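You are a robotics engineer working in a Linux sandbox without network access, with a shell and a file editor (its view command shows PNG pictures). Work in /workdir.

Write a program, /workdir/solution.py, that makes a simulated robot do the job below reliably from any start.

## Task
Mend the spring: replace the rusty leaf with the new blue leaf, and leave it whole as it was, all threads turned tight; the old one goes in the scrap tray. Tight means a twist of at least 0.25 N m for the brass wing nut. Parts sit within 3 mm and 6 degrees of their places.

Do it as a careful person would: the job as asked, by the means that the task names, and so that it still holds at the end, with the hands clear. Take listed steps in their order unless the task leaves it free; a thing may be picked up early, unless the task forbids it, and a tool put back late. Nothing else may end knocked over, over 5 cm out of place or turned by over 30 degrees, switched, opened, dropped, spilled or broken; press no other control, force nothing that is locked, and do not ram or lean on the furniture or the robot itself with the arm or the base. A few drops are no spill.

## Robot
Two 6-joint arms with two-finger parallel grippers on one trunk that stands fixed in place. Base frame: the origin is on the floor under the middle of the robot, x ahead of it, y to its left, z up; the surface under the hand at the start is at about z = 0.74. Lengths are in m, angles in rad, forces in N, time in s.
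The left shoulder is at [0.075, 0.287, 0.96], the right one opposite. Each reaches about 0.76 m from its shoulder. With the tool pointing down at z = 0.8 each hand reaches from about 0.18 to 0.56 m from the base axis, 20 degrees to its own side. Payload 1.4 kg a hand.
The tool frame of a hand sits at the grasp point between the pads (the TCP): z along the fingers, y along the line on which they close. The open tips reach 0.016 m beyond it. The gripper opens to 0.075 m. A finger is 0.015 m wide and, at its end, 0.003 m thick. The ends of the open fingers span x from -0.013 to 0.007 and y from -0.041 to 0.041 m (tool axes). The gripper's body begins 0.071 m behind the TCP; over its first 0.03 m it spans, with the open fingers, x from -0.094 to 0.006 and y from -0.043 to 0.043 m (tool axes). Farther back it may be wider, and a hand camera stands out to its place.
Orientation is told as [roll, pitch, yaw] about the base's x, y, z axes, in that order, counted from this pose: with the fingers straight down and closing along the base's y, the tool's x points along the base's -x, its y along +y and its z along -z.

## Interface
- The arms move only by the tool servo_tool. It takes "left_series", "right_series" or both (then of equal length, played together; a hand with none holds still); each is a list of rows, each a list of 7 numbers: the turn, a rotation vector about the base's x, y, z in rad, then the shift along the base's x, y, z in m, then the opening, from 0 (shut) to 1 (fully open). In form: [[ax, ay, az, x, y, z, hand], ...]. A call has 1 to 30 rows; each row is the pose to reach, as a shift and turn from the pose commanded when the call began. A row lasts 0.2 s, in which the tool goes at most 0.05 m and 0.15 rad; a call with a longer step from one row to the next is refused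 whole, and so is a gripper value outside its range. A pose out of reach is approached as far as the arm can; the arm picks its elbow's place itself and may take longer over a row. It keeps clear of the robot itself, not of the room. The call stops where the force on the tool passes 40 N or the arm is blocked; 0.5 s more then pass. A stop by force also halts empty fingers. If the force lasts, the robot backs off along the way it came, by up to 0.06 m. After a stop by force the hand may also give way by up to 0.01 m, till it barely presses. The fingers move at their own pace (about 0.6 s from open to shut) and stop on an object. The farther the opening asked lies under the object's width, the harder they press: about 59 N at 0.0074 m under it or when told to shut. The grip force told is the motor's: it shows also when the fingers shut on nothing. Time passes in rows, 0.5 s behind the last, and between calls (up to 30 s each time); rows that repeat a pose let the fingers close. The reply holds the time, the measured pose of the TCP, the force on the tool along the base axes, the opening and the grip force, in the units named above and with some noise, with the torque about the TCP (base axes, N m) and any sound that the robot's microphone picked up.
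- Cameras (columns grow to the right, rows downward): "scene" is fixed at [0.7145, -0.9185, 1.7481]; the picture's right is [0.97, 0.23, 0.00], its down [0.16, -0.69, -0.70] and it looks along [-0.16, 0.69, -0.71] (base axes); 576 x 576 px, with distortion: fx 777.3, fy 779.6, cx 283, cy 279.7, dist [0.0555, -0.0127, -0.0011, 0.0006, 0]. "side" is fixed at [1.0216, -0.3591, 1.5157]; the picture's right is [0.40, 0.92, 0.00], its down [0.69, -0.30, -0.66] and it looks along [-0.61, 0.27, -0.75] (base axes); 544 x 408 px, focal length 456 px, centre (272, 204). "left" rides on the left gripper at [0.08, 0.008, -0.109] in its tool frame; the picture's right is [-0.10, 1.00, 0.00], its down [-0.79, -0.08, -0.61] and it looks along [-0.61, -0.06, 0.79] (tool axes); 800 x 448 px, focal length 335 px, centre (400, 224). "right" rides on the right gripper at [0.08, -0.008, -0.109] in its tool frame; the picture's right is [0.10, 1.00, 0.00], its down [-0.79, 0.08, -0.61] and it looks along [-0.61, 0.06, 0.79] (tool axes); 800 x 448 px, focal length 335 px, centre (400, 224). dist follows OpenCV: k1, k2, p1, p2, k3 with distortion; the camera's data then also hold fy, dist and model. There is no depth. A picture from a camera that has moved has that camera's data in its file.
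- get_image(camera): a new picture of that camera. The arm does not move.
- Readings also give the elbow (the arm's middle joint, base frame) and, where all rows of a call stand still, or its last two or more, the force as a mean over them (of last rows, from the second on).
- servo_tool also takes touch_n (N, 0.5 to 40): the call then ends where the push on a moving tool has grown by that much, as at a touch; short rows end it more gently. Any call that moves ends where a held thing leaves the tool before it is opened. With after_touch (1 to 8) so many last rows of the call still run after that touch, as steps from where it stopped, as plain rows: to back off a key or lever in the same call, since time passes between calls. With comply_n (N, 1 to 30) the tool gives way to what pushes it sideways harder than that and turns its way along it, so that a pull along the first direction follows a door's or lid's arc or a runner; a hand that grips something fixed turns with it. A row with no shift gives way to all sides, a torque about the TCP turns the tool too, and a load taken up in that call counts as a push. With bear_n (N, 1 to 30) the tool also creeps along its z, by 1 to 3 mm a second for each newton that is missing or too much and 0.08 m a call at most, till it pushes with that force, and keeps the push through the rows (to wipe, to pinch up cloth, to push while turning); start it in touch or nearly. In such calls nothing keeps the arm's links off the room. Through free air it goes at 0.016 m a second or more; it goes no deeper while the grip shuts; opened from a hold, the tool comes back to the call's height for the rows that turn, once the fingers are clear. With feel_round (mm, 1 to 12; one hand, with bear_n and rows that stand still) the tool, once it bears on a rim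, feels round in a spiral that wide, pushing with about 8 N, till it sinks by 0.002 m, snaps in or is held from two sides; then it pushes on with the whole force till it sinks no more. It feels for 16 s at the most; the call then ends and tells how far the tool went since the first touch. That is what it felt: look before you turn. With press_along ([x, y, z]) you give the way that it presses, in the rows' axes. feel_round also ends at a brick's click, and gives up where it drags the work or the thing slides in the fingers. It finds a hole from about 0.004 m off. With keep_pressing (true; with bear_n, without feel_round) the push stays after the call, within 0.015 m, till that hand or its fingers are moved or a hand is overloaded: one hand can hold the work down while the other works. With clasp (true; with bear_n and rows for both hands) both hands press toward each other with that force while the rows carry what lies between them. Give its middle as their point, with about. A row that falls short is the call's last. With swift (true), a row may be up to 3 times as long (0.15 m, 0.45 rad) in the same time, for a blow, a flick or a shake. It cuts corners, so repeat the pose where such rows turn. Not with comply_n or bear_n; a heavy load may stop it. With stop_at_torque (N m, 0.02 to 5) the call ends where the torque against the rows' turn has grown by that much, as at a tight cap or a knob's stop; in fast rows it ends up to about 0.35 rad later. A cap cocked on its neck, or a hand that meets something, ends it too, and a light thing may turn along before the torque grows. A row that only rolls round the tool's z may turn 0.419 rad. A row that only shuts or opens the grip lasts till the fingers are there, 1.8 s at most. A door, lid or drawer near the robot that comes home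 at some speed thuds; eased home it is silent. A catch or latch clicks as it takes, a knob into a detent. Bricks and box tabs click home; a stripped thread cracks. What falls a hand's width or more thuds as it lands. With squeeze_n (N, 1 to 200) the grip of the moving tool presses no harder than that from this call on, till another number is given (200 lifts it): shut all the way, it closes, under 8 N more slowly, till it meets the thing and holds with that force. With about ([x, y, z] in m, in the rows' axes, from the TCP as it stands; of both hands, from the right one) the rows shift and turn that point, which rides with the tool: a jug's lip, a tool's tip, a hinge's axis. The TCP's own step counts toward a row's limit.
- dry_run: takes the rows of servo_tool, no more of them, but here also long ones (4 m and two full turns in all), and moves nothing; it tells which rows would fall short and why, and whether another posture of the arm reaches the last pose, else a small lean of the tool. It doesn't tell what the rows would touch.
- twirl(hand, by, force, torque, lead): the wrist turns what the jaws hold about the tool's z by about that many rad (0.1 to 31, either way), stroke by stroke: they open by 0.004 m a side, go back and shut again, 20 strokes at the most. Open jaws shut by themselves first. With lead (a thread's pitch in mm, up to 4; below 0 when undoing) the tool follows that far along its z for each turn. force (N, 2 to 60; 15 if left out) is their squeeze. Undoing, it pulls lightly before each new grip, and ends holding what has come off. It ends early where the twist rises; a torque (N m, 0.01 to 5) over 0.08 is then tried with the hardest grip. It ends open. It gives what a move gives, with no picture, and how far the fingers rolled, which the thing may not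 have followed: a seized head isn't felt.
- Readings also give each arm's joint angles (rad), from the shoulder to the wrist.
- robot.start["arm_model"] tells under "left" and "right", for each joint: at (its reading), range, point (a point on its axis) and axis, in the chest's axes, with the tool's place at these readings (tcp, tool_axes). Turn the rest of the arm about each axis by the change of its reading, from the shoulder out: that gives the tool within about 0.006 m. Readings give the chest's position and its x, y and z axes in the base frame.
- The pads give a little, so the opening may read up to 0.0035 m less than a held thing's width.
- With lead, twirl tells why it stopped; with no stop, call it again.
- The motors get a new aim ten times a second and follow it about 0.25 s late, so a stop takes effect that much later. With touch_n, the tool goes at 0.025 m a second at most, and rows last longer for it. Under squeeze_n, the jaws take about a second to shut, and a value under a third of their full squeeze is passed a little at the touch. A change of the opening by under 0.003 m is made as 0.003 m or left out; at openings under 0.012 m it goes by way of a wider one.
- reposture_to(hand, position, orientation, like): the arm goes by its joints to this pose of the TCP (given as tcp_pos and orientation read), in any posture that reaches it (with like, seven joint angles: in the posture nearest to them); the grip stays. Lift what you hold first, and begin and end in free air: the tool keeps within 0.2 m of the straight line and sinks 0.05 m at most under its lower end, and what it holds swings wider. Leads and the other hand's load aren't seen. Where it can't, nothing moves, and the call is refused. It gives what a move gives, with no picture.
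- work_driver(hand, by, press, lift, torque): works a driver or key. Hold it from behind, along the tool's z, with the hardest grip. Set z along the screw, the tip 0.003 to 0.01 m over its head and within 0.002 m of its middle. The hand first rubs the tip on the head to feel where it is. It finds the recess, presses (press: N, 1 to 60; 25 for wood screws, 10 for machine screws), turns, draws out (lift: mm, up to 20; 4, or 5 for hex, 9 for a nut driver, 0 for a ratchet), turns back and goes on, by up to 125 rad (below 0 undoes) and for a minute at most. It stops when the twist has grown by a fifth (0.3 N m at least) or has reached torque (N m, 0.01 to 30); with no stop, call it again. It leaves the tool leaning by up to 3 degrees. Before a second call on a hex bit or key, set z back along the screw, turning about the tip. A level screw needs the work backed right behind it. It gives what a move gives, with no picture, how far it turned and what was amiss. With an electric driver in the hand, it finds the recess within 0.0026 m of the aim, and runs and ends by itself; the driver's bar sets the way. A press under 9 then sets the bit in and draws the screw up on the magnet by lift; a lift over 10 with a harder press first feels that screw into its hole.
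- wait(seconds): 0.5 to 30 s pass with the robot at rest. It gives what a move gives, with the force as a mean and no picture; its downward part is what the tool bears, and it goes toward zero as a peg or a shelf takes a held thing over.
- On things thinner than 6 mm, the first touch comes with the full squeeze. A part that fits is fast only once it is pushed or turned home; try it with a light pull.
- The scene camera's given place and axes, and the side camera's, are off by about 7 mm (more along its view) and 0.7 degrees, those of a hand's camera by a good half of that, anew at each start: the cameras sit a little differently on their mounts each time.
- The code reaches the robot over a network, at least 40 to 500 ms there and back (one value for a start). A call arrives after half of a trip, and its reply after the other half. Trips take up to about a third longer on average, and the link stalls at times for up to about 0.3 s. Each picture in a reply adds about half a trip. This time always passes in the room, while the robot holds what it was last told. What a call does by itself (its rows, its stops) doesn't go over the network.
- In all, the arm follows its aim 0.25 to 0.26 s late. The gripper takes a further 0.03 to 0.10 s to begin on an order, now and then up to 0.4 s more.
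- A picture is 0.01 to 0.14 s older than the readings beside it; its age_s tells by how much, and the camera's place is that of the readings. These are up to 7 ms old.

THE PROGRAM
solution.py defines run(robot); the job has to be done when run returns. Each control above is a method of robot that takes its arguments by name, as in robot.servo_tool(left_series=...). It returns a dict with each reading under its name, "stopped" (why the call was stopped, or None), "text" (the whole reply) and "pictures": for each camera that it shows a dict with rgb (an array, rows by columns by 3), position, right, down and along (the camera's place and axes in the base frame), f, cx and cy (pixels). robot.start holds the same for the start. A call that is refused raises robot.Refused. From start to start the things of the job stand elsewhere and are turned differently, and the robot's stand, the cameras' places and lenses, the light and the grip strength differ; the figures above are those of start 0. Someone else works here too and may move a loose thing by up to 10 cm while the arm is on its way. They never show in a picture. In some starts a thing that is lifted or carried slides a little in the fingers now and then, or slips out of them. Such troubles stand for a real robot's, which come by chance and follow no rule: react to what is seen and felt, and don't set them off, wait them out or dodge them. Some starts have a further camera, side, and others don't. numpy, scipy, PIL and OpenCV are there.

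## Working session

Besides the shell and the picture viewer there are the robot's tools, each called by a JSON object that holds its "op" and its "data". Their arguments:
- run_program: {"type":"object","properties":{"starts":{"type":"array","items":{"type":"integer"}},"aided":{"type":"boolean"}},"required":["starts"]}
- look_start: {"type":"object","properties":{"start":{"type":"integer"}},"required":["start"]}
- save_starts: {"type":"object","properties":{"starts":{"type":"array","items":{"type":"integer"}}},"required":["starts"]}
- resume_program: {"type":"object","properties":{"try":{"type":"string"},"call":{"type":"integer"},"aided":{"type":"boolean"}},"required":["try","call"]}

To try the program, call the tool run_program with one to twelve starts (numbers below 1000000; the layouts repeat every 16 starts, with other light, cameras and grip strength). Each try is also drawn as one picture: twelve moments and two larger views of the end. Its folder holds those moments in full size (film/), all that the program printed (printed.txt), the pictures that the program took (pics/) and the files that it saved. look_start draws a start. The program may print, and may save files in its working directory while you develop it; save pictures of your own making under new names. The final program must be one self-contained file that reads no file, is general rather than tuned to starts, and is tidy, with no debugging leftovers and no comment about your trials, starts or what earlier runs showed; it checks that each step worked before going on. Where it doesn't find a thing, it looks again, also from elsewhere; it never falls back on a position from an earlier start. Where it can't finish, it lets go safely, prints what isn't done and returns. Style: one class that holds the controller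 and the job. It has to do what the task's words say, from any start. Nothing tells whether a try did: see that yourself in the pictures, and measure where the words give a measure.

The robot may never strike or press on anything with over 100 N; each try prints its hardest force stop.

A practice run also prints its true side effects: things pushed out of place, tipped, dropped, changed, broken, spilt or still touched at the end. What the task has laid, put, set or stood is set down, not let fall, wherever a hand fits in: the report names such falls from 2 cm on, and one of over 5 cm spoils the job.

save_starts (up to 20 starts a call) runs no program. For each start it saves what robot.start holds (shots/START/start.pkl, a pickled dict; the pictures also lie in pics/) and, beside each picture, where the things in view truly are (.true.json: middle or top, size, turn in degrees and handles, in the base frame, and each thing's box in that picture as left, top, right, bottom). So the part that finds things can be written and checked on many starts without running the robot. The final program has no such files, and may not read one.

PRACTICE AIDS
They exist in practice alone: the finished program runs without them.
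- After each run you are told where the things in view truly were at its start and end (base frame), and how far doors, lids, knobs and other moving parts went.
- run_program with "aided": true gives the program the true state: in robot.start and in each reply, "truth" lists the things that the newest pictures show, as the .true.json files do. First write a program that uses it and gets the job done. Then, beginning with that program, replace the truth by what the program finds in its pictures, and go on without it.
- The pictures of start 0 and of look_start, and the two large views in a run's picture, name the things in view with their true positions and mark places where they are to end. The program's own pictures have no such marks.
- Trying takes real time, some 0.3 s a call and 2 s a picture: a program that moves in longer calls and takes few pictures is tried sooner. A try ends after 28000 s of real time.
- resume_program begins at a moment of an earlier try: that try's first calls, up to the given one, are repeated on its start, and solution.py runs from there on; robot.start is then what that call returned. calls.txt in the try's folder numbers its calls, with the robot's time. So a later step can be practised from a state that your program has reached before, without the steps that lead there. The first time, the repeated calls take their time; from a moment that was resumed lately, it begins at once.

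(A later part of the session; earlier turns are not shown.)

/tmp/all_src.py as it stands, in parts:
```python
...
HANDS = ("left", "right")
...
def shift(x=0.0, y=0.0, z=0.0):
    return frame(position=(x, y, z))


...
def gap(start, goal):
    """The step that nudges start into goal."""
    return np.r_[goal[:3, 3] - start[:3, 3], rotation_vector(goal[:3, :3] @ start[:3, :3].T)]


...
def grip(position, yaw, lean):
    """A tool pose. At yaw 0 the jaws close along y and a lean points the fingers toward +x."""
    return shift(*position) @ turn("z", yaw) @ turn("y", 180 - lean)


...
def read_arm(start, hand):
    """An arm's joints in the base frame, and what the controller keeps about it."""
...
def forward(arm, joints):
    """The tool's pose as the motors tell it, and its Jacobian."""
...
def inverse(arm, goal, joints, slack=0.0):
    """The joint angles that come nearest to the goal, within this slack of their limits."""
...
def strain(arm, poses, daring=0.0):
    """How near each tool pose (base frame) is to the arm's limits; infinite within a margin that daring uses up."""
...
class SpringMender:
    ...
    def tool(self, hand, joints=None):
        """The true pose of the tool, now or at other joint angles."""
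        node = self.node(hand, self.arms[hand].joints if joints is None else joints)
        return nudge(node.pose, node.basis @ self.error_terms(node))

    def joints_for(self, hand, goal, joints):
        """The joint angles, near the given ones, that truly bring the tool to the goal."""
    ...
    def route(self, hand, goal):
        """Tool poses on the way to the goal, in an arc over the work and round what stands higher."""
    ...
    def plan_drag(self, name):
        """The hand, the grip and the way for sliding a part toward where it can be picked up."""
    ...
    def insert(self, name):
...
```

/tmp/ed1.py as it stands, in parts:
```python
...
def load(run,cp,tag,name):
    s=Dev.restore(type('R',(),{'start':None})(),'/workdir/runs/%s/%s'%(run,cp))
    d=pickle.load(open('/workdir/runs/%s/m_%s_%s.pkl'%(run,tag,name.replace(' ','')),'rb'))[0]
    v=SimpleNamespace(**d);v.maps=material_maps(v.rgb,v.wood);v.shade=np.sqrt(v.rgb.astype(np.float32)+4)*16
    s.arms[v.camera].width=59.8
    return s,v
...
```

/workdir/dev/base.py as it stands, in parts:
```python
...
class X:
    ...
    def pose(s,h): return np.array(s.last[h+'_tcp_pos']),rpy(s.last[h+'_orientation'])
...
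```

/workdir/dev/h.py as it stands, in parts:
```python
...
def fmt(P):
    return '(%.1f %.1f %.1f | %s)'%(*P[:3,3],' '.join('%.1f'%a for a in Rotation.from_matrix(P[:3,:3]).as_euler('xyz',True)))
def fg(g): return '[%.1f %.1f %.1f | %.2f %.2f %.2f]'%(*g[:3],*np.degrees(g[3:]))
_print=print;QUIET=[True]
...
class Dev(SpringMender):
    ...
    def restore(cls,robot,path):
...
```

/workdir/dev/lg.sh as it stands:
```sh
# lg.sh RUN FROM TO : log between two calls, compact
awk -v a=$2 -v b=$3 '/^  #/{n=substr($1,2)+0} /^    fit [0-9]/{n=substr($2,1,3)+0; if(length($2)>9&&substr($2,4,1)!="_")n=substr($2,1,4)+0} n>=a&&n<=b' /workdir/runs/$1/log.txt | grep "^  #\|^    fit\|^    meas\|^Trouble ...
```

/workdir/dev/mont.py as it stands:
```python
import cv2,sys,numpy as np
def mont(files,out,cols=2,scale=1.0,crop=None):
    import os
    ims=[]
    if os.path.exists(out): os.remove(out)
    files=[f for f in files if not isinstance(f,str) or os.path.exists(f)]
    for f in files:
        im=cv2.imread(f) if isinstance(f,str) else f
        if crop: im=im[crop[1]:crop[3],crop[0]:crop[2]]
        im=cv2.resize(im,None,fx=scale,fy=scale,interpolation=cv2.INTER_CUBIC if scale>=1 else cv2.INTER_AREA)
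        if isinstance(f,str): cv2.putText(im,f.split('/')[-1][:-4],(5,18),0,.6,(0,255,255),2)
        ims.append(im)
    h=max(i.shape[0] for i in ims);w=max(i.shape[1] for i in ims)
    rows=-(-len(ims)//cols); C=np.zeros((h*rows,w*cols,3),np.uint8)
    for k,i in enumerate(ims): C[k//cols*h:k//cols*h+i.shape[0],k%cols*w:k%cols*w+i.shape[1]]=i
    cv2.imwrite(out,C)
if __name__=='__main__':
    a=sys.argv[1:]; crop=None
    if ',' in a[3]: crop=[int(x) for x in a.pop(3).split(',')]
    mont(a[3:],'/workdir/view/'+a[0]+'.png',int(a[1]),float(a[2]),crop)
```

```bash
cd /workdir; python3 dev/mont.py a 2 0.9 runs/070_start1205/ov_329_right.jpg runs/070_start1205/ov_335_left.jpg runs/070_start1205/ov_345_left.jpg runs/070_start1205/ov_352_right.jpg; sed -n 2275,2290p runs/070_start1205/log.txt | cut -c1-200; cat dev/h.py | head -70
```

```text
  File "/workdir/dev/k.py", line 42, in play
    return super().play(hand,commands,**o)
           ~~~~~~~~~~~~^^^^^^^^^^^^^^^^^^^
  File "/tmp/all_src.py", line 893, in play
    self.take_readings(self.robot.servo_tool(**{hand + "_series": rows}, **options))
                       ~~~~~~~~~~~~~~~~~~~~~^^^^^^^^^^^^^^^^^^^^^^^^^^^^^^^^^^^^^^^
  File "/workdir/dev/h.py", line 35, in g
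    s.n+=1;r=f(**k);s.log.append((s.n,name,k,{a:b for a,b in r.items() if a not in('pictures','arm_model')}));s.last=r;return r
             ~^^^^^
           ~~~~~~~~~~~~^^
Refused: row 1 steps farther than a row can; nothing moved

"""dev harness: loads src, logs fits and moves"""
import sys,pickle,json,time,os,glob
sys.path.insert(0,'/workdir/dev')
SRC=''.join(open(f).read() for f in sorted(glob.glob('/workdir/src/*.py')))
open('/tmp/all_src.py','w').write(SRC)
exec(compile(SRC,'/tmp/all_src.py','exec'))
np.set_printoptions(precision=2,suppress=True,linewidth=200)
def fmt(P):
    return '(%.1f %.1f %.1f | %s)'%(*P[:3,3],' '.join('%.1f'%a for a in Rotation.from_matrix(P[:3,:3]).as_euler('xyz',True)))
def fg(g): return '[%.1f %.1f %.1f | %.2f %.2f %.2f]'%(*g[:3],*np.degrees(g[3:]))
_print=print;QUIET=[True]
def print(*a,**k):
    if QUIET[0]:
        with open('log.txt','a') as f: _print(*a,file=f)
    else: _print(*a,**k)
FITS=[];_fit=fit
def fit(view,bodies,names,anchor,cov,riders=()):
    t=time.time();r=_fit(view,bodies,names,anchor,cov,riders);
    print('    fit',getattr(view,'tag',''),names[0],'n',len(r.points),'score %.2f agree %.2f'%(r.score,r.agreement),fg(r.step),'%.1fs'%(time.time()-t))
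    if hasattr(view,'tag'):
        if not hasattr(view,'ov'): view.ov=cv2.resize((255*(view.rgb[:,:,::-1]/255.)**.8).astype(np.uint8),None,fx=2,fy=2,interpolation=cv2.INTER_CUBIC)
        for q in project(view,r.points): cv2.circle(view.ov,tuple(int(v*16) for v in (q+.5)*2-.5),14,(0,255,255) if 'stand' in names else (255,0,255),-1,cv2.LINE_AA,4)
        cv2.imwrite('ov_%s.jpg'%view.tag,view.ov,[1,88])
    return r
_rp=read_picture;TAG=[None]
def read_picture(p,*a):
    v=_rp(p,*a)
    if TAG[0]: v.tag=TAG[0];TAG[0]=None
    return v
class Spy:
    def __init__(s,r,n=0): s._r=r;s.start=r.start;s.Refused=getattr(r,'Refused',Exception);s.n=n;s.log=[]
    def __getattr__(s,name):
        f=getattr(s._r,name)
        def g(**k):
            s.n+=1;r=f(**k);s.log.append((s.n,name,k,{a:b for a,b in r.items() if a not in('pictures','arm_model')}));s.last=r;return r
        return g
class Dev(SpringMender):
    verbose=True
    def look(s,camera,picture=None):
        TAG[0]='%03d_%s'%(s.robot.n+(picture is None),camera);return super().look(camera,picture)
    def truth(s):
        T=s.robot.last.get('truth',[]) if hasattr(s.robot,'last') else []
        return T
    def learn(s,node,true_pose,cov):
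        if not hasattr(s,'allsight'): s.allsight=[]
        s.allsight.append(node);node.call=s.robot.n;super().learn(node,true_pose,cov)
    def measure(s,view,name,cov,*a):
        if QUIET[0] and hasattr(view,'tag'): pickle.dump(({k:v for k,v in vars(view).items() if k not in('maps','shade','ov')},s.bodies(view),name,cov),open('m_%s_%s.pkl'%(view.tag,name.replace(' ','')),'wb'))
        r=super().measure(view,name,cov,*a);print('    meas',name,'%.2f'%r,fmt(s.place_of(name)),('in hand '+fmt(s.parts[name].pose)) if any(a.held==name for a in s.arms.values()) else '');return r
    def drive(s,hand,*goals,**k):
        r=super().drive(hand,*goals,**k)
        if s.verbose or r: print('  #%d t%.0f %s -> (%.0f %.0f %.0f) off'%(s.robot.n,s.reply['time'],hand[0],*goals[-1][:3,3]),fg(gap(goals[-1],s.tool(hand))),'F',(s.base[:3,:3]@s.reply[hand+'_force']).round(0),'M',(s.base[:3,:3]@s.reply[hand+'_moment']).round(2),'w %.1f'%s.arms[hand].width,r or '','SHORT' if s.fell_short() else '')
        return r
    def set_opening(s,hand,o):
        super().set_opening(hand,o);w=s.arms[hand].width;print('  #%d open %s %.0f -> %.1f f %.0f'%(s.robot.n,hand,o,w,s.reply[hand+'_grasp_force']));return w
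    def checkpoint(s,name):
        print('== checkpoint',name,'call',s.robot.n)
        pickle.dump((s.robot.n,{k:v for k,v in s.__dict__.items() if k!='robot'}),open('cp_%s.pkl'%name,'wb'))
    @classmethod
    def restore(cls,robot,path):
        n,d=pickle.load(open(path,'rb'));s=cls.__new__(cls);s.__dict__.update(d);s.robot=Spy(robot,n)
        fresh=SpringMender(type('R',(),{'start':pickle.load(open('/workdir/shots/0/start.pkl','rb'))}))
        for k,p in fresh.parts.items():
            for a in ('pose','fitted','spot','last_seen','floor'): setattr(p,a,getattr(s.parts[k],a,getattr(p,a)))
            if np.ndim(p.last_seen)<2: p.last_seen=shift(*p.last_seen)
            if 'leaf' in k: vars(p).update(min(p.lies,key=lambda l:norm(l['rest']-s.parts[k].rest)))
            if k=='nut' and hasattr(s,'strokes'):
                p.grips[:]=s.parts[k].lies[0]['grips'] if hasattr(s.parts[k],'lies') else s.parts[k].grips;p.fitters=[s.strokes.hand]
                if hasattr(s.parts[k],'lies'): vars(p).update(min(p.lies,key=lambda l:norm(l['rest']-s.parts[k].rest)))
        s.parts=fresh.parts
```

View /workdir/view/a.png

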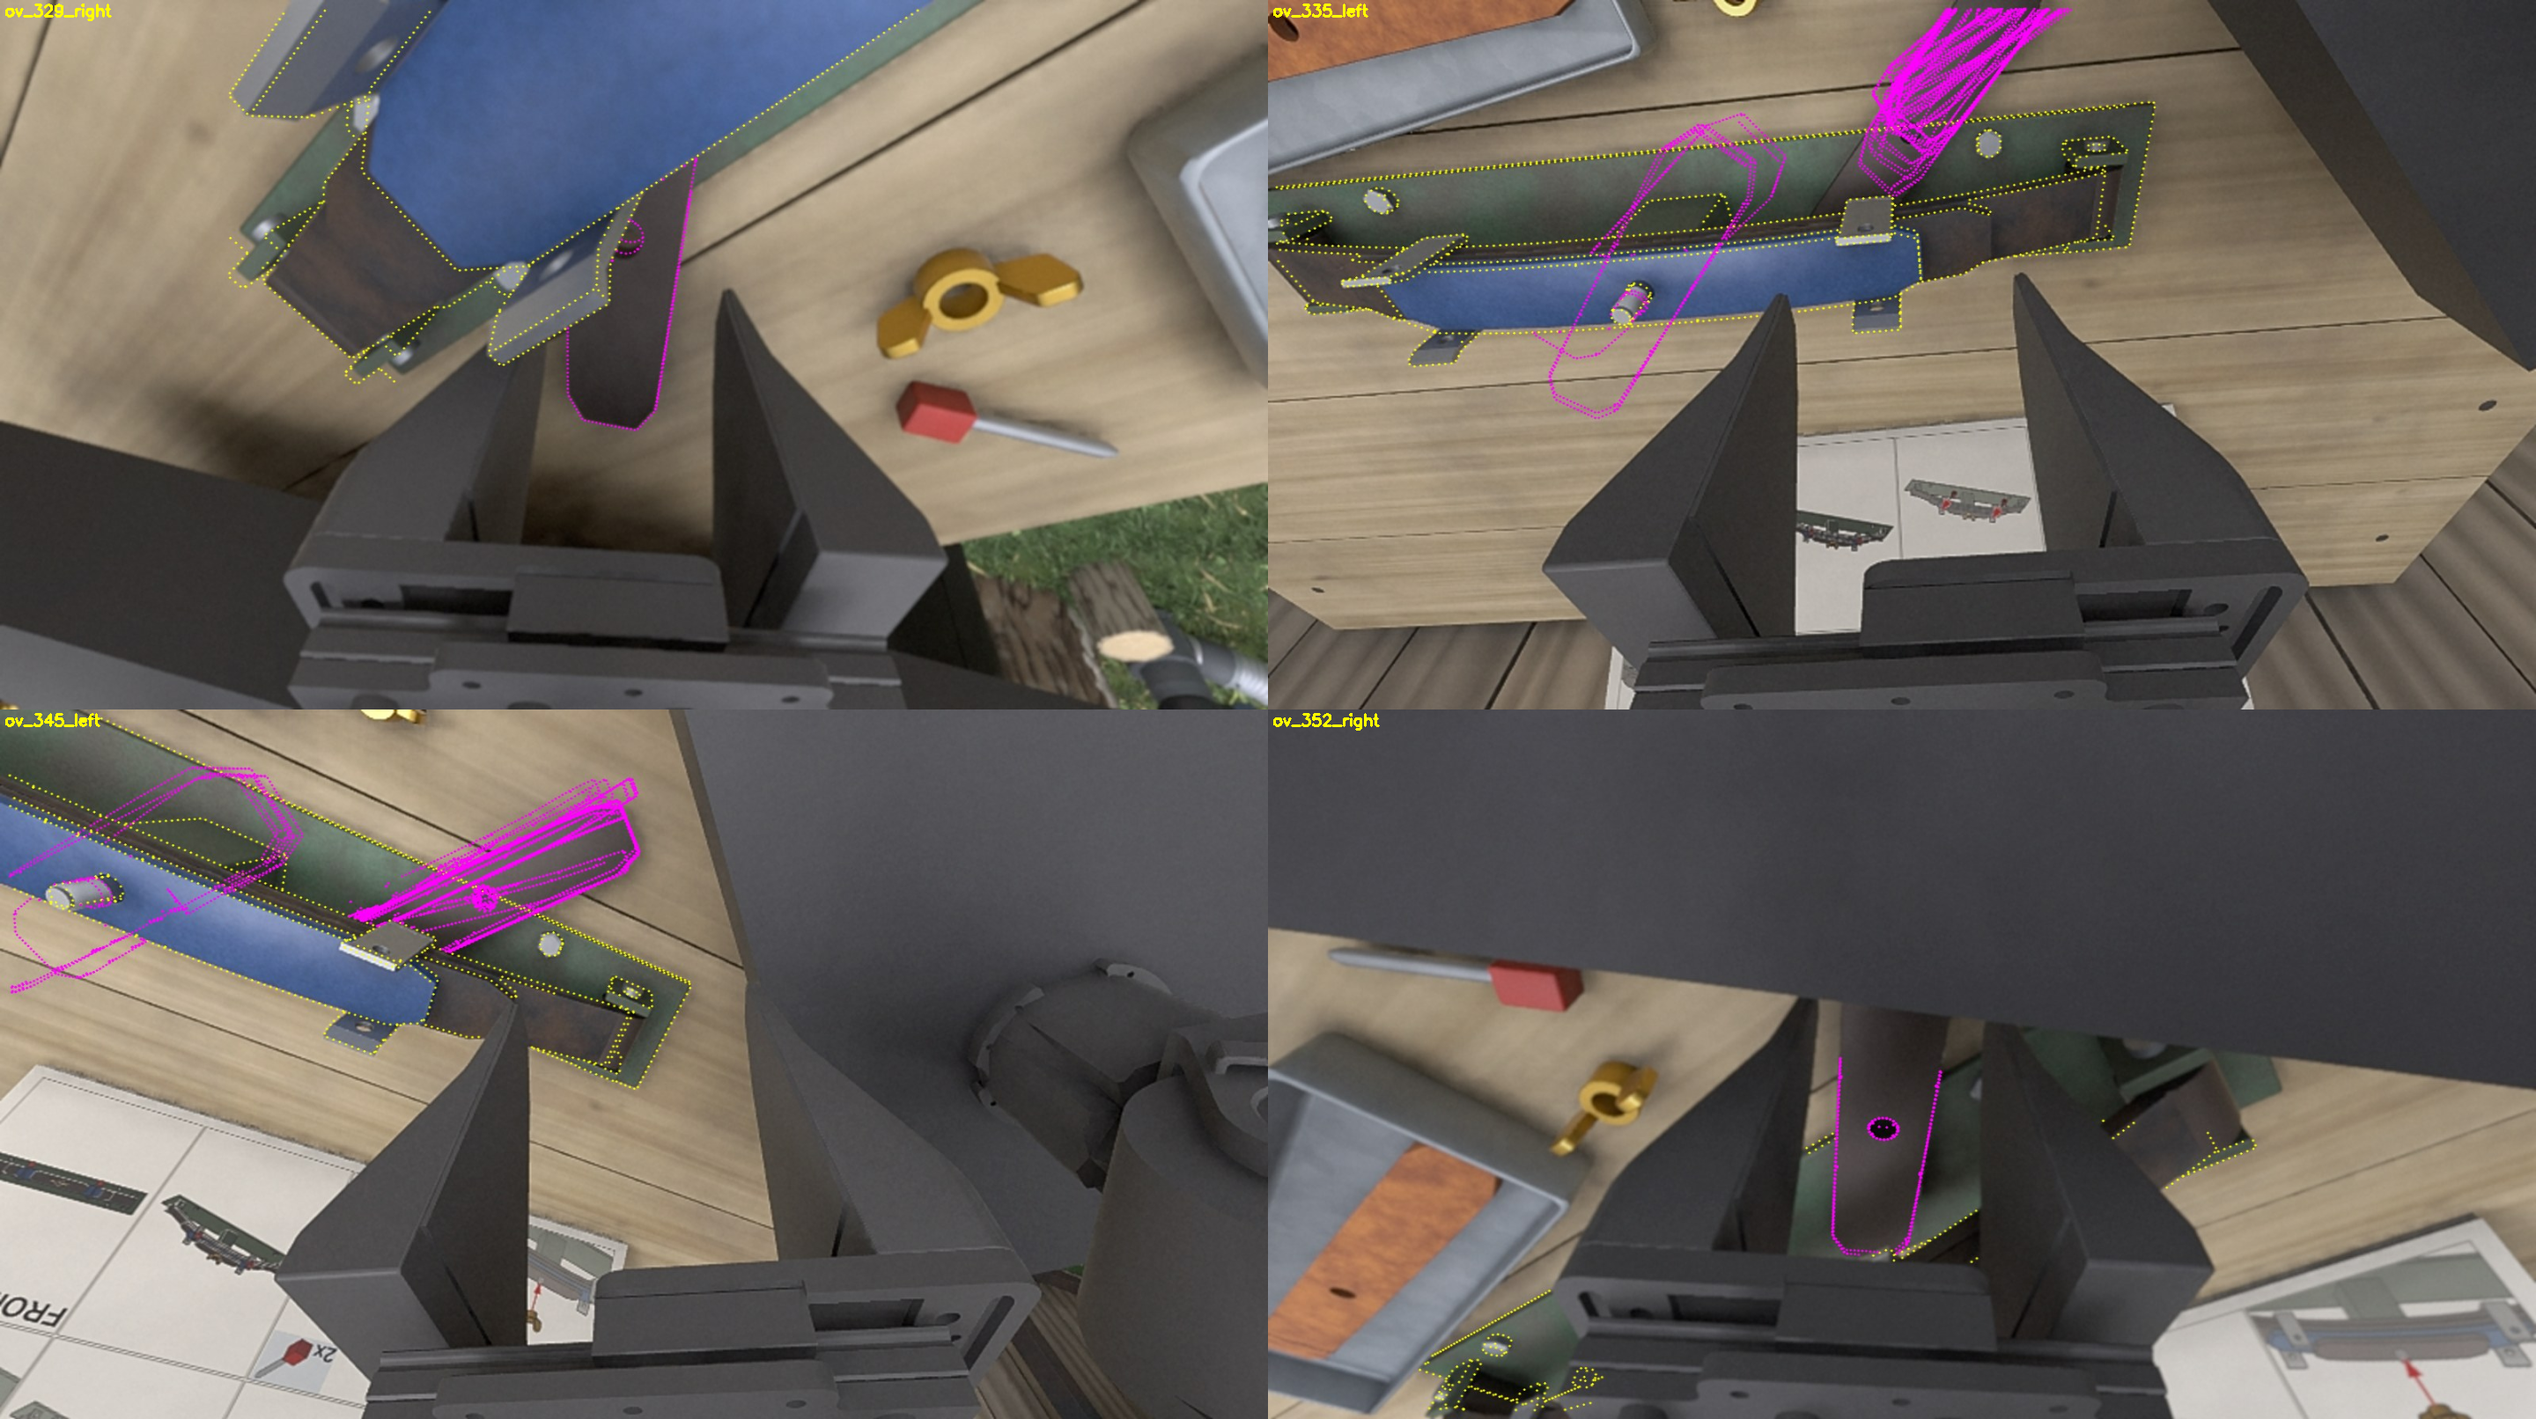

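```bash
cd /workdir; ls runs/070_start1205/ | grep "^cp_r4\|^cp_r3\|^cp_r2"; cat /tmp/ed1.py; sed -n 70,100p dev/h.py; sh dev/lg.sh 070_start1205 270 300 150 | grep -v "^fit\|^meas short leaf 0.00" | head -40
```

```text
cp_r266.pkl
cp_r285.pkl
cp_r305.pkl
cp_r331.pkl
cp_r343.pkl
cp_r362.pkl
cp_r373.pkl
cp_r393.pkl
cp_r407.pkl
cp_r415.pkl
cp_r424.pkl
cp_r427.pkl
import sys; sys.path.insert(0,'/workdir/dev')
from h import *
from h import _print
import h
os.chdir('/tmp')
def load(run,cp,tag,name):
    s=Dev.restore(type('R',(),{'start':None})(),'/workdir/runs/%s/%s'%(run,cp))
    d=pickle.load(open('/workdir/runs/%s/m_%s_%s.pkl'%(run,tag,name.replace(' ','')),'rb'))[0]
    v=SimpleNamespace(**d);v.maps=material_maps(v.rgb,v.wood);v.shade=np.sqrt(v.rgb.astype(np.float32)+4)*16
    s.arms[v.camera].width=59.8
    return s,v
if __name__=='__main__':
  for run,cp,tag in [('061_start1015','cp_r228.pkl','230_left'),('061_start1015','cp_r228.pkl','236_left'),('061_start1015','cp_r240.pkl','242_left'),('061_start1013','cp_r250.pkl','252_left'),('061_start1013','cp_r250.pkl','254_left'),('061_start1013','cp_r250.pkl','258_left'),('061_start1013','cp_r250.pkl','271_left')]:
    try: s,v=load(run,cp,tag,'rusty leaf')
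    except Exception as e: _print(run,tag,e);continue
    open('log.txt','w');t=time.time()
    r=s.find_on_spring(v,'rusty leaf');p=s.parts['rusty leaf']
    _print(run,tag,r,p.fitted,p.floor,p.width,None if p.pose is None else fmt(p.pose),'%.0fs'%(time.time()-t))
    for l in open('log.txt'):
        if 'meas' in l and ' 0.00 ' not in l: _print(l[:90].rstrip())
        s.parts=fresh.parts
        for k,v in fresh.__dict__.items(): s.__dict__.setdefault(k,v)
        if not s.woods:
            for f in glob.glob(os.path.dirname(path)+'/pics/000_*.png'):
                p=json.load(open(f[:-4]+'.json'));p['rgb']=cv2.imread(f)[:,:,::-1];s.woods[f.split('_')[-1][:-4]]=read_picture(p).wood
        for h in HANDS:
            s.arms[h].limits=fresh.arms[h].limits*0+s.arms[h].limits;s.arms[h].limits[0,2]=LEAST_ELBOW
            for k,v in vars(fresh.arms[h]).items(): vars(s.arms[h]).setdefault(k,v)
        return s
    def dump(s): pickle.dump((s.robot.log,getattr(s,'allsight',[]),s.base,s.arms),open('log.pkl','wb'))
meas short leaf 0.82 (23.0 82.3 11.1 | -0.0 0.0 -13.5) 
meas short leaf 0.62 (24.5 82.9 -0.1 | -179.9 -0.1 -13.5) 
meas short leaf 0.45 (-8.8 100.7 22.8 | 65.7 1.8 166.6) 
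#271 l -> (15 84 89) off [0.7 0.3 -0.3] F [0 1 2] w 52.9 
meas short leaf 0.90 (23.9 86.3 11.8 | 0.0 0.4 -14.7) 
#273 l -> (16 88 43) off [0.2 0.4 -0.6] F [-0 -1 1] w 52.9 
meas short leaf 0.86 (20.6 88.0 12.2 | 0.0 0.4 -14.6) 
#275 l -> (13 90 20) off [-1.3 -0.8 -0.7] F [-0 -0 2] w 52.9 
#276 open left 0 -> 34.8 f 56
#277 l -> (12 90 54) off [-1.6 -0.7 -1.9] F [-0 -1 -6] w 34.8 
#278 l -> (-9 -55 135) off [-3.1 -0.9 0.2] F [-0 1 -2] w 34.8 
meas short leaf 0.56 (-4.7 -52.2 130.6 | 1.2 1.5 0.8) in hand (-1.9 0.1 10.4 | -179.1 -40.6 179.8)
#280 DROP short leaf (-5.9 -41.3 125.8 | 0.7 1.6 0.7)
#281 l -> (-8 0 126) off [9.4 -27.5 19.9] F [-0 -2 -1] w 41.8 dropped 
Trouble: dropped
#283 l -> (2 -26 146) off [0.3 0.3 -0.6] F [-2 -1 0] w 41.8 
#284 open left 53 -> 52.9 f 0
#285 l -> (3 -26 181) off [1.5 -0.1 1.4] F [ 2 0 -2] w 52.9 
=== step 8 put on the short leaf
#286 l -> (-3 -75 184) off [1.2 -0.0 -0.6] F [-4 0 -1] w 59.8 
meas short leaf 0.76 (-0.2 -0.7 69.3 | 0.9 -0.9 -0.7) 
meas short leaf 0.63 (-10.0 -5.3 75.7 | 5.9 -2.4 -1.4) 
meas short leaf 0.45 (-7.0 -56.3 11.6 | 0.2 -0.2 -1.5) 
meas short leaf 0.69 (-7.4 -57.1 14.1 | 6.2 -0.1 -0.1) 
meas short leaf 0.55 (-6.9 -54.8 0.0 | -179.8 0.1 -0.2) 
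meas short leaf 0.65 (-6.9 -54.2 0.2 | -172.7 1.2 0.3) 
meas short leaf 0.63 (-6.9 -53.4 -0.1 | -168.2 1.6 0.5) 
meas short leaf 0.65 (-6.9 -53.4 -0.1 | -168.4 1.5 0.4) 
#288 l -> (-75 -124 165) off [1.5 -0.1 -1.4] F [ 0 -0 1] w 59.8 
meas short leaf 0.51 (-6.2 -53.3 11.3 | -0.0 -0.4 -0.4) 
meas short leaf 0.80 (-6.8 -56.7 12.1 | 11.8 -0.4 -0.4) 
meas short leaf 0.51 (-5.1 -54.3 2.6 | -169.4 -2.2 -0.6) 
meas short leaf 0.59 (-5.1 -53.5 3.2 | -165.2 -2.3 -0.2) 
meas short leaf 0.63 (-4.6 -52.5 2.4 | -161.6 -2.7 -0.4) 
#290 l -> (-264 91 265) off [-0.3 1.2 0.4] F [ 1 -1 -2] w 59.8 
#291 r -> (-40 -60 94) off [-1.8 -0.3 -0.0] F [ 2 -2 0] w 44.9 
meas short leaf 0.51 (-8.4 -58.4 11.5 | 0.1 0.1 -0.9) 
meas short leaf 0.64 (-6.2 -58.8 16.9 | 6.9 -0.4 -0.8) 
meas short leaf 0.63 (-6.2 -58.9 16.9 | 9.3 -0.3 -0.6) 
meas short leaf 0.67 (-5.8 -58.9 17.8 | 9.3 -0.6 -0.7) 
```

```bash
cd /workdir; cat > /tmp/r1.py <<'E'
import sys; sys.path.insert(0,'/workdir/dev')
from h import *
from h import _print
os.chdir('/tmp')
s=Dev.restore(type('R',(),{'start':None})(),'/workdir/runs/070_start1205/cp_r424.pkl')
for k,p in s.parts.items(): _print(k,None if p.pose is None else fmt(p.pose),p.rest[2,2].round(2))
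arm=s.arms['right'];_print('joints',arm.joints,'cmd',arm.command,'sag',arm.sag,'lead',arm.lead,'lim',arm.limits)
s.daring=1
s.arms['right'].setbacks.pop();s.arms['left'].setbacks.pop()
hand,pinched,way=s.plan_drag('short leaf');_print(hand,fmt(s.parts['short leaf'].pose@pinched))
goal=shift(z=70)@s.parts['short leaf'].pose@pinched
_print('goal joints',s.joints_for(hand,goal,arm.zero))
R=s.route(hand,goal)
j=s.arms[hand].joints
for r in R:
    j=s.joints_for(hand,r,j);_print(fmt(r),j,fg(gap(r,s.tool(hand,j))))
E
python3 /tmp/r1.py
```

```text
stand (0.0 0.0 0.0 | 0.0 0.0 0.0) 1.0
rusty leaf (143.4 -111.4 21.2 | -0.0 0.1 4.7) 1.0
short leaf (-178.9 -94.6 11.2 | 0.0 0.0 -131.9) 1.0
blue leaf (0.4 0.4 85.7 | 0.0 0.1 -0.0) 1.0
nut (-56.3 -108.2 -0.2 | -0.1 0.3 -1.6) 1.0
left pin (-81.9 -145.6 7.1 | 0.1 0.0 -134.3) 1.0
right pin (212.1 -191.5 7.0 | 0.3 0.0 -74.6) 1.0
tray (148.7 -110.6 -1.2 | 0.4 -0.4 -171.2) 1.0
joints [-0.27 -0.5   2.58  1.08  1.14  1.88] cmd [-0.27 -0.52  2.56  1.07  1.14  1.89] sag [ 0.   -0.   -0.03  0.02 -0.01  0.01] lead [-0.   -0.01  0.01  0.01  0.    0.  ] lim [[-2.58 -1.54  0.42 -1.54  0.03 -2.06]
 [ 3.02  2.06  3.05  1.54  3.11  2.06]]
right (-137.2 -48.0 22.1 | 180.0 0.0 48.1)
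goal joints [-0.73 -1.21  3.05  1.54  1.09  2.06]
(126.0 -370.3 181.1 | -168.5 -24.9 96.1) [-0.27 -0.5   2.58  1.08  1.14  1.88] [0.0 0.0 0.0 | 0.00 0.00 0.00]
(144.2 -376.3 181.1 | -167.5 -24.6 93.8) [-0.37 -0.42  2.54  1.08  1.15  1.81] [0.0 0.0 0.0 | 0.00 -0.00 -0.00]
(162.4 -381.9 181.1 | -166.5 -24.4 91.5) [-0.44 -0.34  2.5   1.09  1.15  1.76] [0.0 0.0 0.0 | -0.01 -0.00 -0.01]
(180.5 -387.1 178.2 | -165.6 -24.1 89.3) [-0.5  -0.26  2.46  1.08  1.16  1.73] [0.0 0.0 0.0 | -0.01 -0.00 -0.01]
(198.5 -391.8 178.2 | -164.6 -23.8 87.0) [-0.55 -0.19  2.4   1.09  1.16  1.71] [0.0 0.0 0.0 | -0.00 -0.00 -0.00]
(210.7 -396.2 178.2 | -163.6 -23.5 84.8) [-0.59 -0.14  2.37  1.09  1.16  1.7 ] [0.0 0.0 0.0 | -0.00 -0.00 -0.00]
(205.6 -400.2 178.2 | -162.7 -23.2 82.5) [-0.61 -0.17  2.39  1.11  1.16  1.72] [0.0 0.0 0.0 | -0.00 -0.00 -0.00]
(200.5 -403.8 178.2 | -161.7 -22.8 80.3) [-0.63 -0.2   2.41  1.12  1.16  1.74] [0.0 0.0 0.0 | -0.00 -0.00 -0.00]
(195.5 -407.0 178.2 | -160.8 -22.5 78.0) [-0.64 -0.22  2.44  1.13  1.16  1.75] [0.0 0.0 0.0 | -0.00 -0.00 -0.00]
(190.5 -409.9 178.2 | -159.8 -22.1 75.8) [-0.66 -0.25  2.46  1.14  1.15  1.77] [0.0 0.0 0.0 | -0.00 -0.00 -0.00]
(185.7 -412.4 178.2 | -158.9 -21.7 73.6) [-0.67 -0.28  2.48  1.16  1.15  1.79] [0.0 0.0 0.0 | -0.00 -0.00 -0.00]
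(181.0 -414.5 178.2 | -158.0 -21.3 71.4) [-0.69 -0.3   2.5   1.17  1.15  1.81] [0.0 0.0 0.0 | -0.00 -0.00 -0.00]
(176.5 -416.3 178.2 | -157.1 -20.8 69.2) [-0.7  -0.33  2.51  1.18  1.14  1.83] [0.0 0.0 0.0 | -0.00 -0.00 -0.00]
(172.2 -417.7 178.2 | -156.2 -20.4 67.0) [-0.71 -0.35  2.53  1.2   1.14  1.86] [0.0 0.0 0.0 | -0.00 -0.00 -0.00]
(168.0 -418.8 178.2 | -155.4 -19.9 64.9) [-0.72 -0.38  2.55  1.21  1.13  1.88] [0.0 0.0 0.0 | 0.00 -0.00 -0.00]
(146.8 -419.7 178.2 | -154.5 -19.4 62.7) [-0.73 -0.49  2.61  1.26  1.13  1.91] [0.0 0.0 0.0 | 0.00 -0.00 -0.00]
(118.4 -422.8 178.2 | -153.7 -18.9 60.6) [-0.76 -0.64  2.68  1.36  1.13  1.91] [0.0 0.0 0.0 | 0.00 -0.01 -0.00]
(81.1 -454.3 178.2 | -152.8 -18.4 58.4) [-1.29 -0.67  2.75  1.54  1.33  1.41] [6.3 -0.7 -7.3 | 0.28 0.21 0.32]
(62.4 -456.2 178.2 | -152.0 -17.8 56.3) [-1.59 -0.64  2.8   1.54  1.47  1.18] [10.0 -7.6 -16.4 | 1.10 0.40 0.52]
(44.6 -456.2 101.5 | -151.2 -17.3 54.2) [-2.07 -0.58  3.04  1.22  1.73  0.83] [0.0 -0.0 -0.0 | -0.00 -0.01 -0.00]
```

```bash
cd /workdir; cat > /tmp/r2.py <<'E'
import sys; sys.path.insert(0,'/workdir/dev')
from h import *
from h import _print
os.chdir('/tmp')
rng=np.random.default_rng(0)
for st in (0,5,9):
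  S=pickle.load(open('/workdir/shots/%d/start.pkl'%st,'rb'))
  for hand in HANDS:
    arm=read_arm(S,hand);bad=[];n=0
    P=np.array([grip((rng.uniform(150,650),rng.uniform(-400,400),rng.uniform(760,950)),rng.uniform(-180,180),rng.choice([-15,0,15,30,40])) for _ in range(1500)])
    ok=np.isfinite(strain(arm,P,0))
    for p in P[ok]:
        j=inverse(arm,p,arm.zero);g=gap(forward(arm,j)[0],p);n+=1
        if norm(g[:3])>5 or norm(g[3:])>.05: bad.append((p,j,g))
    _print(st,hand,n,len(bad),arm.zero)
    for p,j,g in bad[:5]: _print('   ',fmt(p),j,fg(g))
E
python3 /tmp/r2.py
```

```text
0 left 416 3 [0.7  0.16 1.53 1.45 1.56 0.7 ]
    (158.9 64.0 796.3 | 180.0 -15.0 -8.8) [-0.76 -1.54  3.05  1.54  1.17  2.06] [2.9 -188.6 -36.1 | 7.75 5.86 11.43]
    (154.6 -41.3 811.2 | 180.0 0.0 -1.7) [-0.86 -1.15  3.05  1.54  1.27  2.06] [38.2 -273.6 -15.6 | 23.75 4.42 8.16]
    (200.1 -40.7 818.6 | 180.0 0.0 -2.7) [-0.85 -1.19  3.05  1.54  1.22  2.06] [75.3 -272.5 -11.0 | 23.53 7.60 7.96]
0 right 412 1 [0.52 0.24 1.43 1.48 1.57 0.51]
    (175.9 -76.4 837.2 | 180.0 -15.0 5.3) [-0.83 -1.54  3.05  1.54  1.14  2.06] [14.2 179.8 1.9 | -8.36 7.63 -11.22]
5 left 451 2 [0.51 0.22 1.45 1.47 1.56 0.51]
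    (158.8 -183.8 882.4 | 180.0 0.0 -10.2) [-0.62 -1.12  3.05  1.54  1.07  2.06] [43.3 -384.4 35.7 | 33.24 6.16 10.88]
    (183.5 -6.1 844.8 | 180.0 -15.0 -7.3) [-0.73 -1.54  3.05  1.54  1.07  2.06] [21.0 -245.0 1.1 | 11.73 10.33 15.20]
5 right 438 0 [0.74 0.24 1.43 1.47 1.57 0.73]
9 left 449 1 [-0.61  0.09  1.53  1.52  1.58 -0.61]
    (181.4 -116.4 788.9 | 180.0 -15.0 -6.7) [-0.65 -1.54  3.05  1.54  1.03  2.06] [21.7 -343.3 -58.6 | 13.45 11.36 20.78]
9 right 407 2 [0.52 0.24 1.42 1.47 1.56 0.52]
    (229.0 194.9 879.3 | 180.0 -15.0 6.3) [-0.62 -1.54  3.05  1.54  0.9   2.06] [63.7 405.0 14.3 | -19.05 16.88 -23.51]
    (166.6 137.8 929.0 | 180.0 0.0 9.3) [-0.61 -1.3   3.05  1.54  1.03  2.06] [31.8 344.7 81.2 | -28.31 15.35 -15.22]
```

```bash
cd /workdir; sh dev/lg.sh 070_start1210 320 345 130 | grep -v "^fit\|^meas .* 0.00 " | head -50; grep -n "=== step\|^Trouble" runs/070_start1210/log.txt | tail -32 | cut -c1-80 | awk '{printf "%s; ", $0}'; ls runs/070_start1210 | grep "^cp_r"; ls runs/070_start1210 | grep "^ov_" | tail -5
```

```text
meas rusty leaf 0.74 (-32.1 -195.1 18.4 | -0.0 -0.2 -0.2) 
#321 r -> (-37 -195 26) off [-0.8 -0.6 0.2] F [ 1 -2 1] w 52.8 
#322 open right 0 -> 35.0 f 54
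#323 r -> (-37 -196 61) off [1.4 0.5 -0.5] F [ 0 0 -7] w 35.0 
#324 DROP rusty leaf (100.3 -132.3 67.2 | -0.2 1.7 1.5)
#325 r -> (261 -137 74) off [-114.2 23.2 18.5] F [-3 -7 0] w 41.8 dropped 
Trouble: dropped
#327 r -> (147 -113 93) off [1.2 0.5 -1.1] F [-2 -4 0] w 41.8 
#328 open right 53 -> 52.8 f 0
#329 r -> (148 -113 127) off [0.7 -0.5 -2.8] F [-1 -3 -3] w 52.8 
=== step 6 take off the rusty leaf
#330 r -> (140 -160 184) off [1.3 1.1 -1.1] F [1 2 1] w 60.0 
meas rusty leaf 0.57 (95.5 -122.6 17.3 | 0.2 -0.3 3.7) 
meas rusty leaf 0.79 (95.1 -126.5 24.6 | 1.7 -4.0 1.9) 
#332 r -> (60 -256 134) off [-1.0 0.4 -0.6] F [1 0 2] w 60.0 
meas rusty leaf 0.63 (102.6 -103.2 17.9 | -0.2 0.3 -169.5) 
=== step 7 put on the blue leaf
#334 r -> (154 -417 267) off [0.3 -0.7 -2.1] F [-3 -1 -2] w 60.0 
#335 l -> (-178 -105 95) off [-0.3 2.0 -0.2] F [ 0 -0 1] w 52.8 
meas blue leaf 0.93 (-173.0 -106.6 17.2 | -0.0 0.2 166.9) 
#337 l -> (-179 -105 49) off [0.3 0.4 0.4] F [-0 0 2] w 52.8 
meas blue leaf 0.95 (-172.5 -106.8 17.0 | -0.0 0.3 166.9) 
#339 l -> (-178 -105 25) off [-0.9 1.3 -0.6] F [0 1 1] w 52.8 
#340 open left 0 -> 35.0 f 54
#341 l -> (-179 -105 59) off [-4.9 -0.8 -2.1] F [-0 -1 -8] w 35.0 
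#342 l -> (-7 -55 136) off [-6.2 -1.5 -3.1] F [-3 -1 -4] w 35.0 
meas blue leaf 0.89 (-6.3 -57.3 125.4 | 1.0 -2.0 179.6) in hand (-1.8 0.2 9.1 | -179.2 31.2 0.3)
#344 l -> (-6 -0 126) off [-2.5 -1.7 0.9] F [-4 -2 -5] w 35.0 
#345 l -> (-6 -0 126) off [-0.2 0.6 0.4] F [-2 -1 -5] w 35.0 
1324:    print('=== step',k,title);step();s.checkpoint(str(k+1));_print('%d:#%d'; 1345:Trouble: no hand can get at the right pin; 1347:=== step 11 put in the right pin; 1429:    print('=== step',k,title);step();s.checkpoint(str(k+1));_print('%d:#%d'; 1450:Trouble: no hand can get at the right pin; 1452:=== step 11 put in the right pin; 1536:    print('=== step',k,title);step();s.checkpoint(str(k+1));_print('%d:#%d'; 1557:Trouble: no hand can get at the right pin; 1559:=== step 11 put in the right pin; 1639:    print('=== step',k,title);step();s.checkpoint(str(k+1));_print('%d:#%d'; 1660:Trouble: no hand can get at the right pin; 1662:=== step 11 put in the right pin; 1742:    print('=== step',k,title);step();s.checkpoint(str(k+1));_print('%d:#%d'; 1763:Trouble: no hand can get at the right pin; 1765:=== step 11 put in the right pin; 1845:    print('=== step',k,title);step();s.checkpoint(str(k+1));_print('%d:#%d'; 1866:Trouble: no hand can get at the right pin; 1868:=== step 11 put in the right pin; 1950:    print('=== step',k,title);step();s.checkpoint(str(k+1));_print('%d:#%d'; 1971:Trouble: no hand can get at the right pin; 1973:=== step 11 put in the right pin; 2053:    print('=== step',k,title);step();s.checkpoint(str(k+1));_print('%d:#%d'; 2074:Trouble: no hand can get at the right pin; 2076:=== step 11 put in the right pin; 2158:    print('=== step',k,title);step();s.checkpoint(str(k+1));_print('%d:#%d'; 2179:Trouble: no hand can get at the right pin; 2181:=== step 11 put in the right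 pin; 2263:    print('=== step',k,title);step();s.checkpoint(str(k+1));_print('%d:#%d'; 2284:Trouble: no hand can get at the right pin; 2286:=== step 11 put in the right pin; 2374:    print('=== step',k,title);step();s.checkpoint(str(k+1));_print('%d:#%d'; 2395:Trouble: no hand can get at the right pin; cp_r218.pkl
cp_r23.pkl
cp_r250.pkl
cp_r264.pkl
cp_r329.pkl
cp_r406.pkl
cp_r592.pkl
cp_r660.pkl
cp_r666.pkl
cp_r687.pkl
cp_r708.pkl
cp_r729.pkl
cp_r750.pkl
cp_r771.pkl
cp_r792.pkl
cp_r813.pkl
cp_r834.pkl
cp_r855.pkl
cp_r876.pkl
ov_870_left.jpg
ov_872_scene.jpg
ov_873_right.jpg
ov_874_left.jpg
ov_875_side.jpg
```

```bash
cd /workdir; sh dev/lg.sh 070_start1204 238 300 130 | grep -v "^fit\|^meas .* 0.00 " | head -70;  ls runs/070_start1204 | grep "^cp_r"; ls runs/070_start1204 | grep "^ov_2[4-9]"
```

```text
#238 l -> (-198 107 25) off [0.7 1.6 -0.3] F [-0 -1 -1] w 52.6 
#239 open left 0 -> 34.9 f 55
#240 l -> (-198 108 59) off [1.4 2.0 -0.3] F [-0 0 -7] w 34.9 
#241 DROP blue leaf (-121.1 64.3 136.9 | 1.1 0.3 -64.2)
#242 l -> (2 -55 135) off [-105.6 109.9 13.8] F [ 1 1 -0] w 41.8 dropped 
Trouble: dropped
#244 l -> (-103 55 149) off [1.7 2.4 -1.0] F [0 0 1] w 41.8 
#245 open left 53 -> 52.8 f 0
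#246 l -> (-101 57 183) off [0.8 1.0 -0.2] F [ 0 1 -2] w 52.8 
=== step 7 put on the blue leaf
#247 l -> (-131 69 187) off [0.1 2.0 0.6] F [2 3 0] w 59.8 
meas blue leaf 0.60 (-12.5 -12.2 78.7 | -13.8 -14.4 -56.6) 
meas blue leaf 0.52 (-44.4 29.9 93.4 | 0.3 0.0 -55.0) 
meas blue leaf 0.52 (-37.0 19.2 91.6 | 2.2 -0.8 -54.9) 
meas blue leaf 0.54 (-41.5 27.2 76.0 | -179.7 0.0 -54.8) 
meas blue leaf 0.54 (-41.9 27.6 76.9 | -178.0 0.2 -54.9) 
meas blue leaf 0.62 (-37.4 21.0 70.0 | -177.8 -15.7 -55.1) 
meas blue leaf 0.79 (-36.5 20.0 73.4 | -176.6 -24.6 -55.6) 
Trouble: no hand can get at the blue leaf
=== step 7 put on the blue leaf
#250 l -> (-71 -110 134) off [0.5 -0.6 -0.6] F [-1 1 1] w 59.8 
#252 l -> (-37 20 190) off [0.5 0.7 -1.1] F [-3 -2 -1] w 59.8 
meas blue leaf 0.47 (-29.0 28.1 93.3 | 90.1 -0.1 -52.8) 
meas blue leaf 0.48 (-29.4 28.5 93.6 | 90.1 -1.6 -52.9) 
meas blue leaf 0.52 (-30.7 30.3 93.3 | 90.0 0.0 -52.7) 
meas blue leaf 0.52 (-30.7 30.3 93.3 | 90.0 0.0 -52.7) 
#254 l -> (-26 31 186) off [-1.0 -0.4 0.0] F [-3 -2 -2] w 31.8 
meas blue leaf 0.55 (-30.9 31.4 93.3 | 89.7 -0.0 -52.9) 
meas blue leaf 0.52 (-32.6 33.4 93.9 | 89.3 -1.0 -53.0) 
meas blue leaf 0.52 (-32.5 33.1 91.5 | 89.5 2.6 -53.1) 
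meas blue leaf 0.56 (-35.0 36.9 90.4 | 89.4 3.8 -53.1) 
#256 l -> (-26 32 140) off [2.0 1.0 -0.6] F [-0 -1 2] w 31.8 
meas blue leaf 0.47 (-32.2 33.6 93.4 | 89.4 -0.1 -53.4) 
meas blue leaf 0.51 (-35.4 37.6 90.5 | 88.8 -0.5 -53.6) 
#258 l -> (-28 34 116) off [1.8 0.6 0.1] F [-1 -0 3] w 31.8 
#259 open left 0 -> 0.0 f 42
Trouble: the blue leaf is not well between the fingers
#262 l -> (-26 34 115) off [0.4 0.0 -0.4] F [1 0 2] w 0.0 
#263 open left 32 -> 31.9 f 0
#264 l -> (-27 34 148) off [-0.1 0.9 0.2] F [ 1 -1 -2] w 31.9 
=== step 7 put on the blue leaf
#265 l -> (-66 -95 134) off [1.1 -1.0 1.0] F [-0 1 1] w 60.0 
#267 l -> (-23 2 187) off [-0.0 0.4 -0.3] F [-3 -2 -1] w 60.0 
meas blue leaf 0.46 (-24.1 5.0 86.8 | -2.2 -20.6 -54.1) 
#270 l -> (-26 8 121) off [-0.4 0.6 0.2] F [-1 -2 1] w 52.9 
Trouble: the blue leaf is not where it was
#273 l -> (-25 9 156) off [0.7 0.3 0.0] F [-0 0 -4] w 52.9 
=== step 7 put on the blue leaf
#274 l -> (-0 -95 165) off [1.7 -0.4 2.1] F [2 0 1] w 60.0 
meas blue leaf 0.40 (-14.2 -8.9 101.4 | -12.4 -26.3 -63.2) 
#276 l -> (-11 -10 138) off [-0.6 2.6 -0.6] F [-2 -2 2] w 52.9 
Trouble: the blue leaf is not where it was
#279 l -> (-10 -8 173) off [0.3 0.1 -1.6] F [ 0 -1 -2] w 52.9 
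=== step 7 put on the blue leaf
#280 l -> (-0 -95 165) off [-0.6 -1.0 -3.8] F [3 1 1] w 60.0 
#282 l -> (25 -92 165) off [-1.1 0.0 -0.5] F [-7 1 -1] w 60.0 
#285 l -> (-116 67 134) off [-0.3 0.4 -0.4] F [-0 -2 1] w 60.0 
meas blue leaf 0.46 (13.2 25.6 13.0 | 33.9 2.4 -39.3) 
meas blue leaf 0.54 (10.3 27.9 13.0 | 36.1 2.3 -39.6) 
meas blue leaf 0.30 (18.8 28.7 0.0 | 180.0 0.2 138.9) 
meas blue leaf 0.54 (-6.5 15.3 6.6 | 117.1 14.0 -35.6) 
#287 l -> (-73 53 165) off [1.9 0.0 2.1] F [1 3 1] w 60.0 
meas blue leaf 0.41 (20.1 6.7 17.4 | 0.1 0.0 -44.3) 
meas blue leaf 0.45 (21.5 10.8 0.0 | -180.0 -0.2 -42.6) 
#289 l -> (-56 82 93) off [0.5 1.8 1.4] F [1 2 2] w 45.0 
Trouble: the blue leaf is not where it was
#292 l -> (-58 85 128) off [0.2 0.3 -0.9] F [ 1 -0 -1] w 45.0 
=== step 7 put on the blue leaf
#293 l -> (22 -124 134) off [0.0 -1.0 1.6] F [ 3 0 -0] w 60.0 
#296 l -> (22 11 190) off [-0.3 0.3 -0.5] F [-0 -1 -0] w 60.0 
cp_r158.pkl
cp_r225.pkl
cp_r246.pkl
cp_r249.pkl
cp_r264.pkl
cp_r273.pkl
cp_r279.pkl
cp_r292.pkl
cp_r315.pkl
cp_r333.pkl
cp_r340.pkl
cp_r346.pkl
cp_r351.pkl
cp_r363.pkl
ov_248_left.jpg
ov_251_left.jpg
ov_253_left.jpg
ov_255_left.jpg
ov_257_left.jpg
ov_266_left.jpg
ov_268_left.jpg
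ov_271_left.jpg
ov_275_left.jpg
ov_277_left.jpg
ov_281_left.jpg
ov_283_left.jpg
ov_286_left.jpg
ov_288_left.jpg
ov_290_left.jpg
ov_294_left.jpg
ov_297_left.jpg
ov_299_left.jpg
```

```bash
cd /workdir; R=runs/070_start1204; python3 dev/mont.py a 3 0.5 $R/ov_248_left.jpg $R/ov_251_left.jpg $R/ov_253_left.jpg $R/ov_266_left.jpg $R/ov_275_left.jpg $R/ov_286_left.jpg runs/070_start1210/ov_331_right.jpg runs/070_start1210/ov_333_right.jpg $(ls runs/070_start1210/ov_66[1-9]*|head -1)
```

```text
(no output)
```

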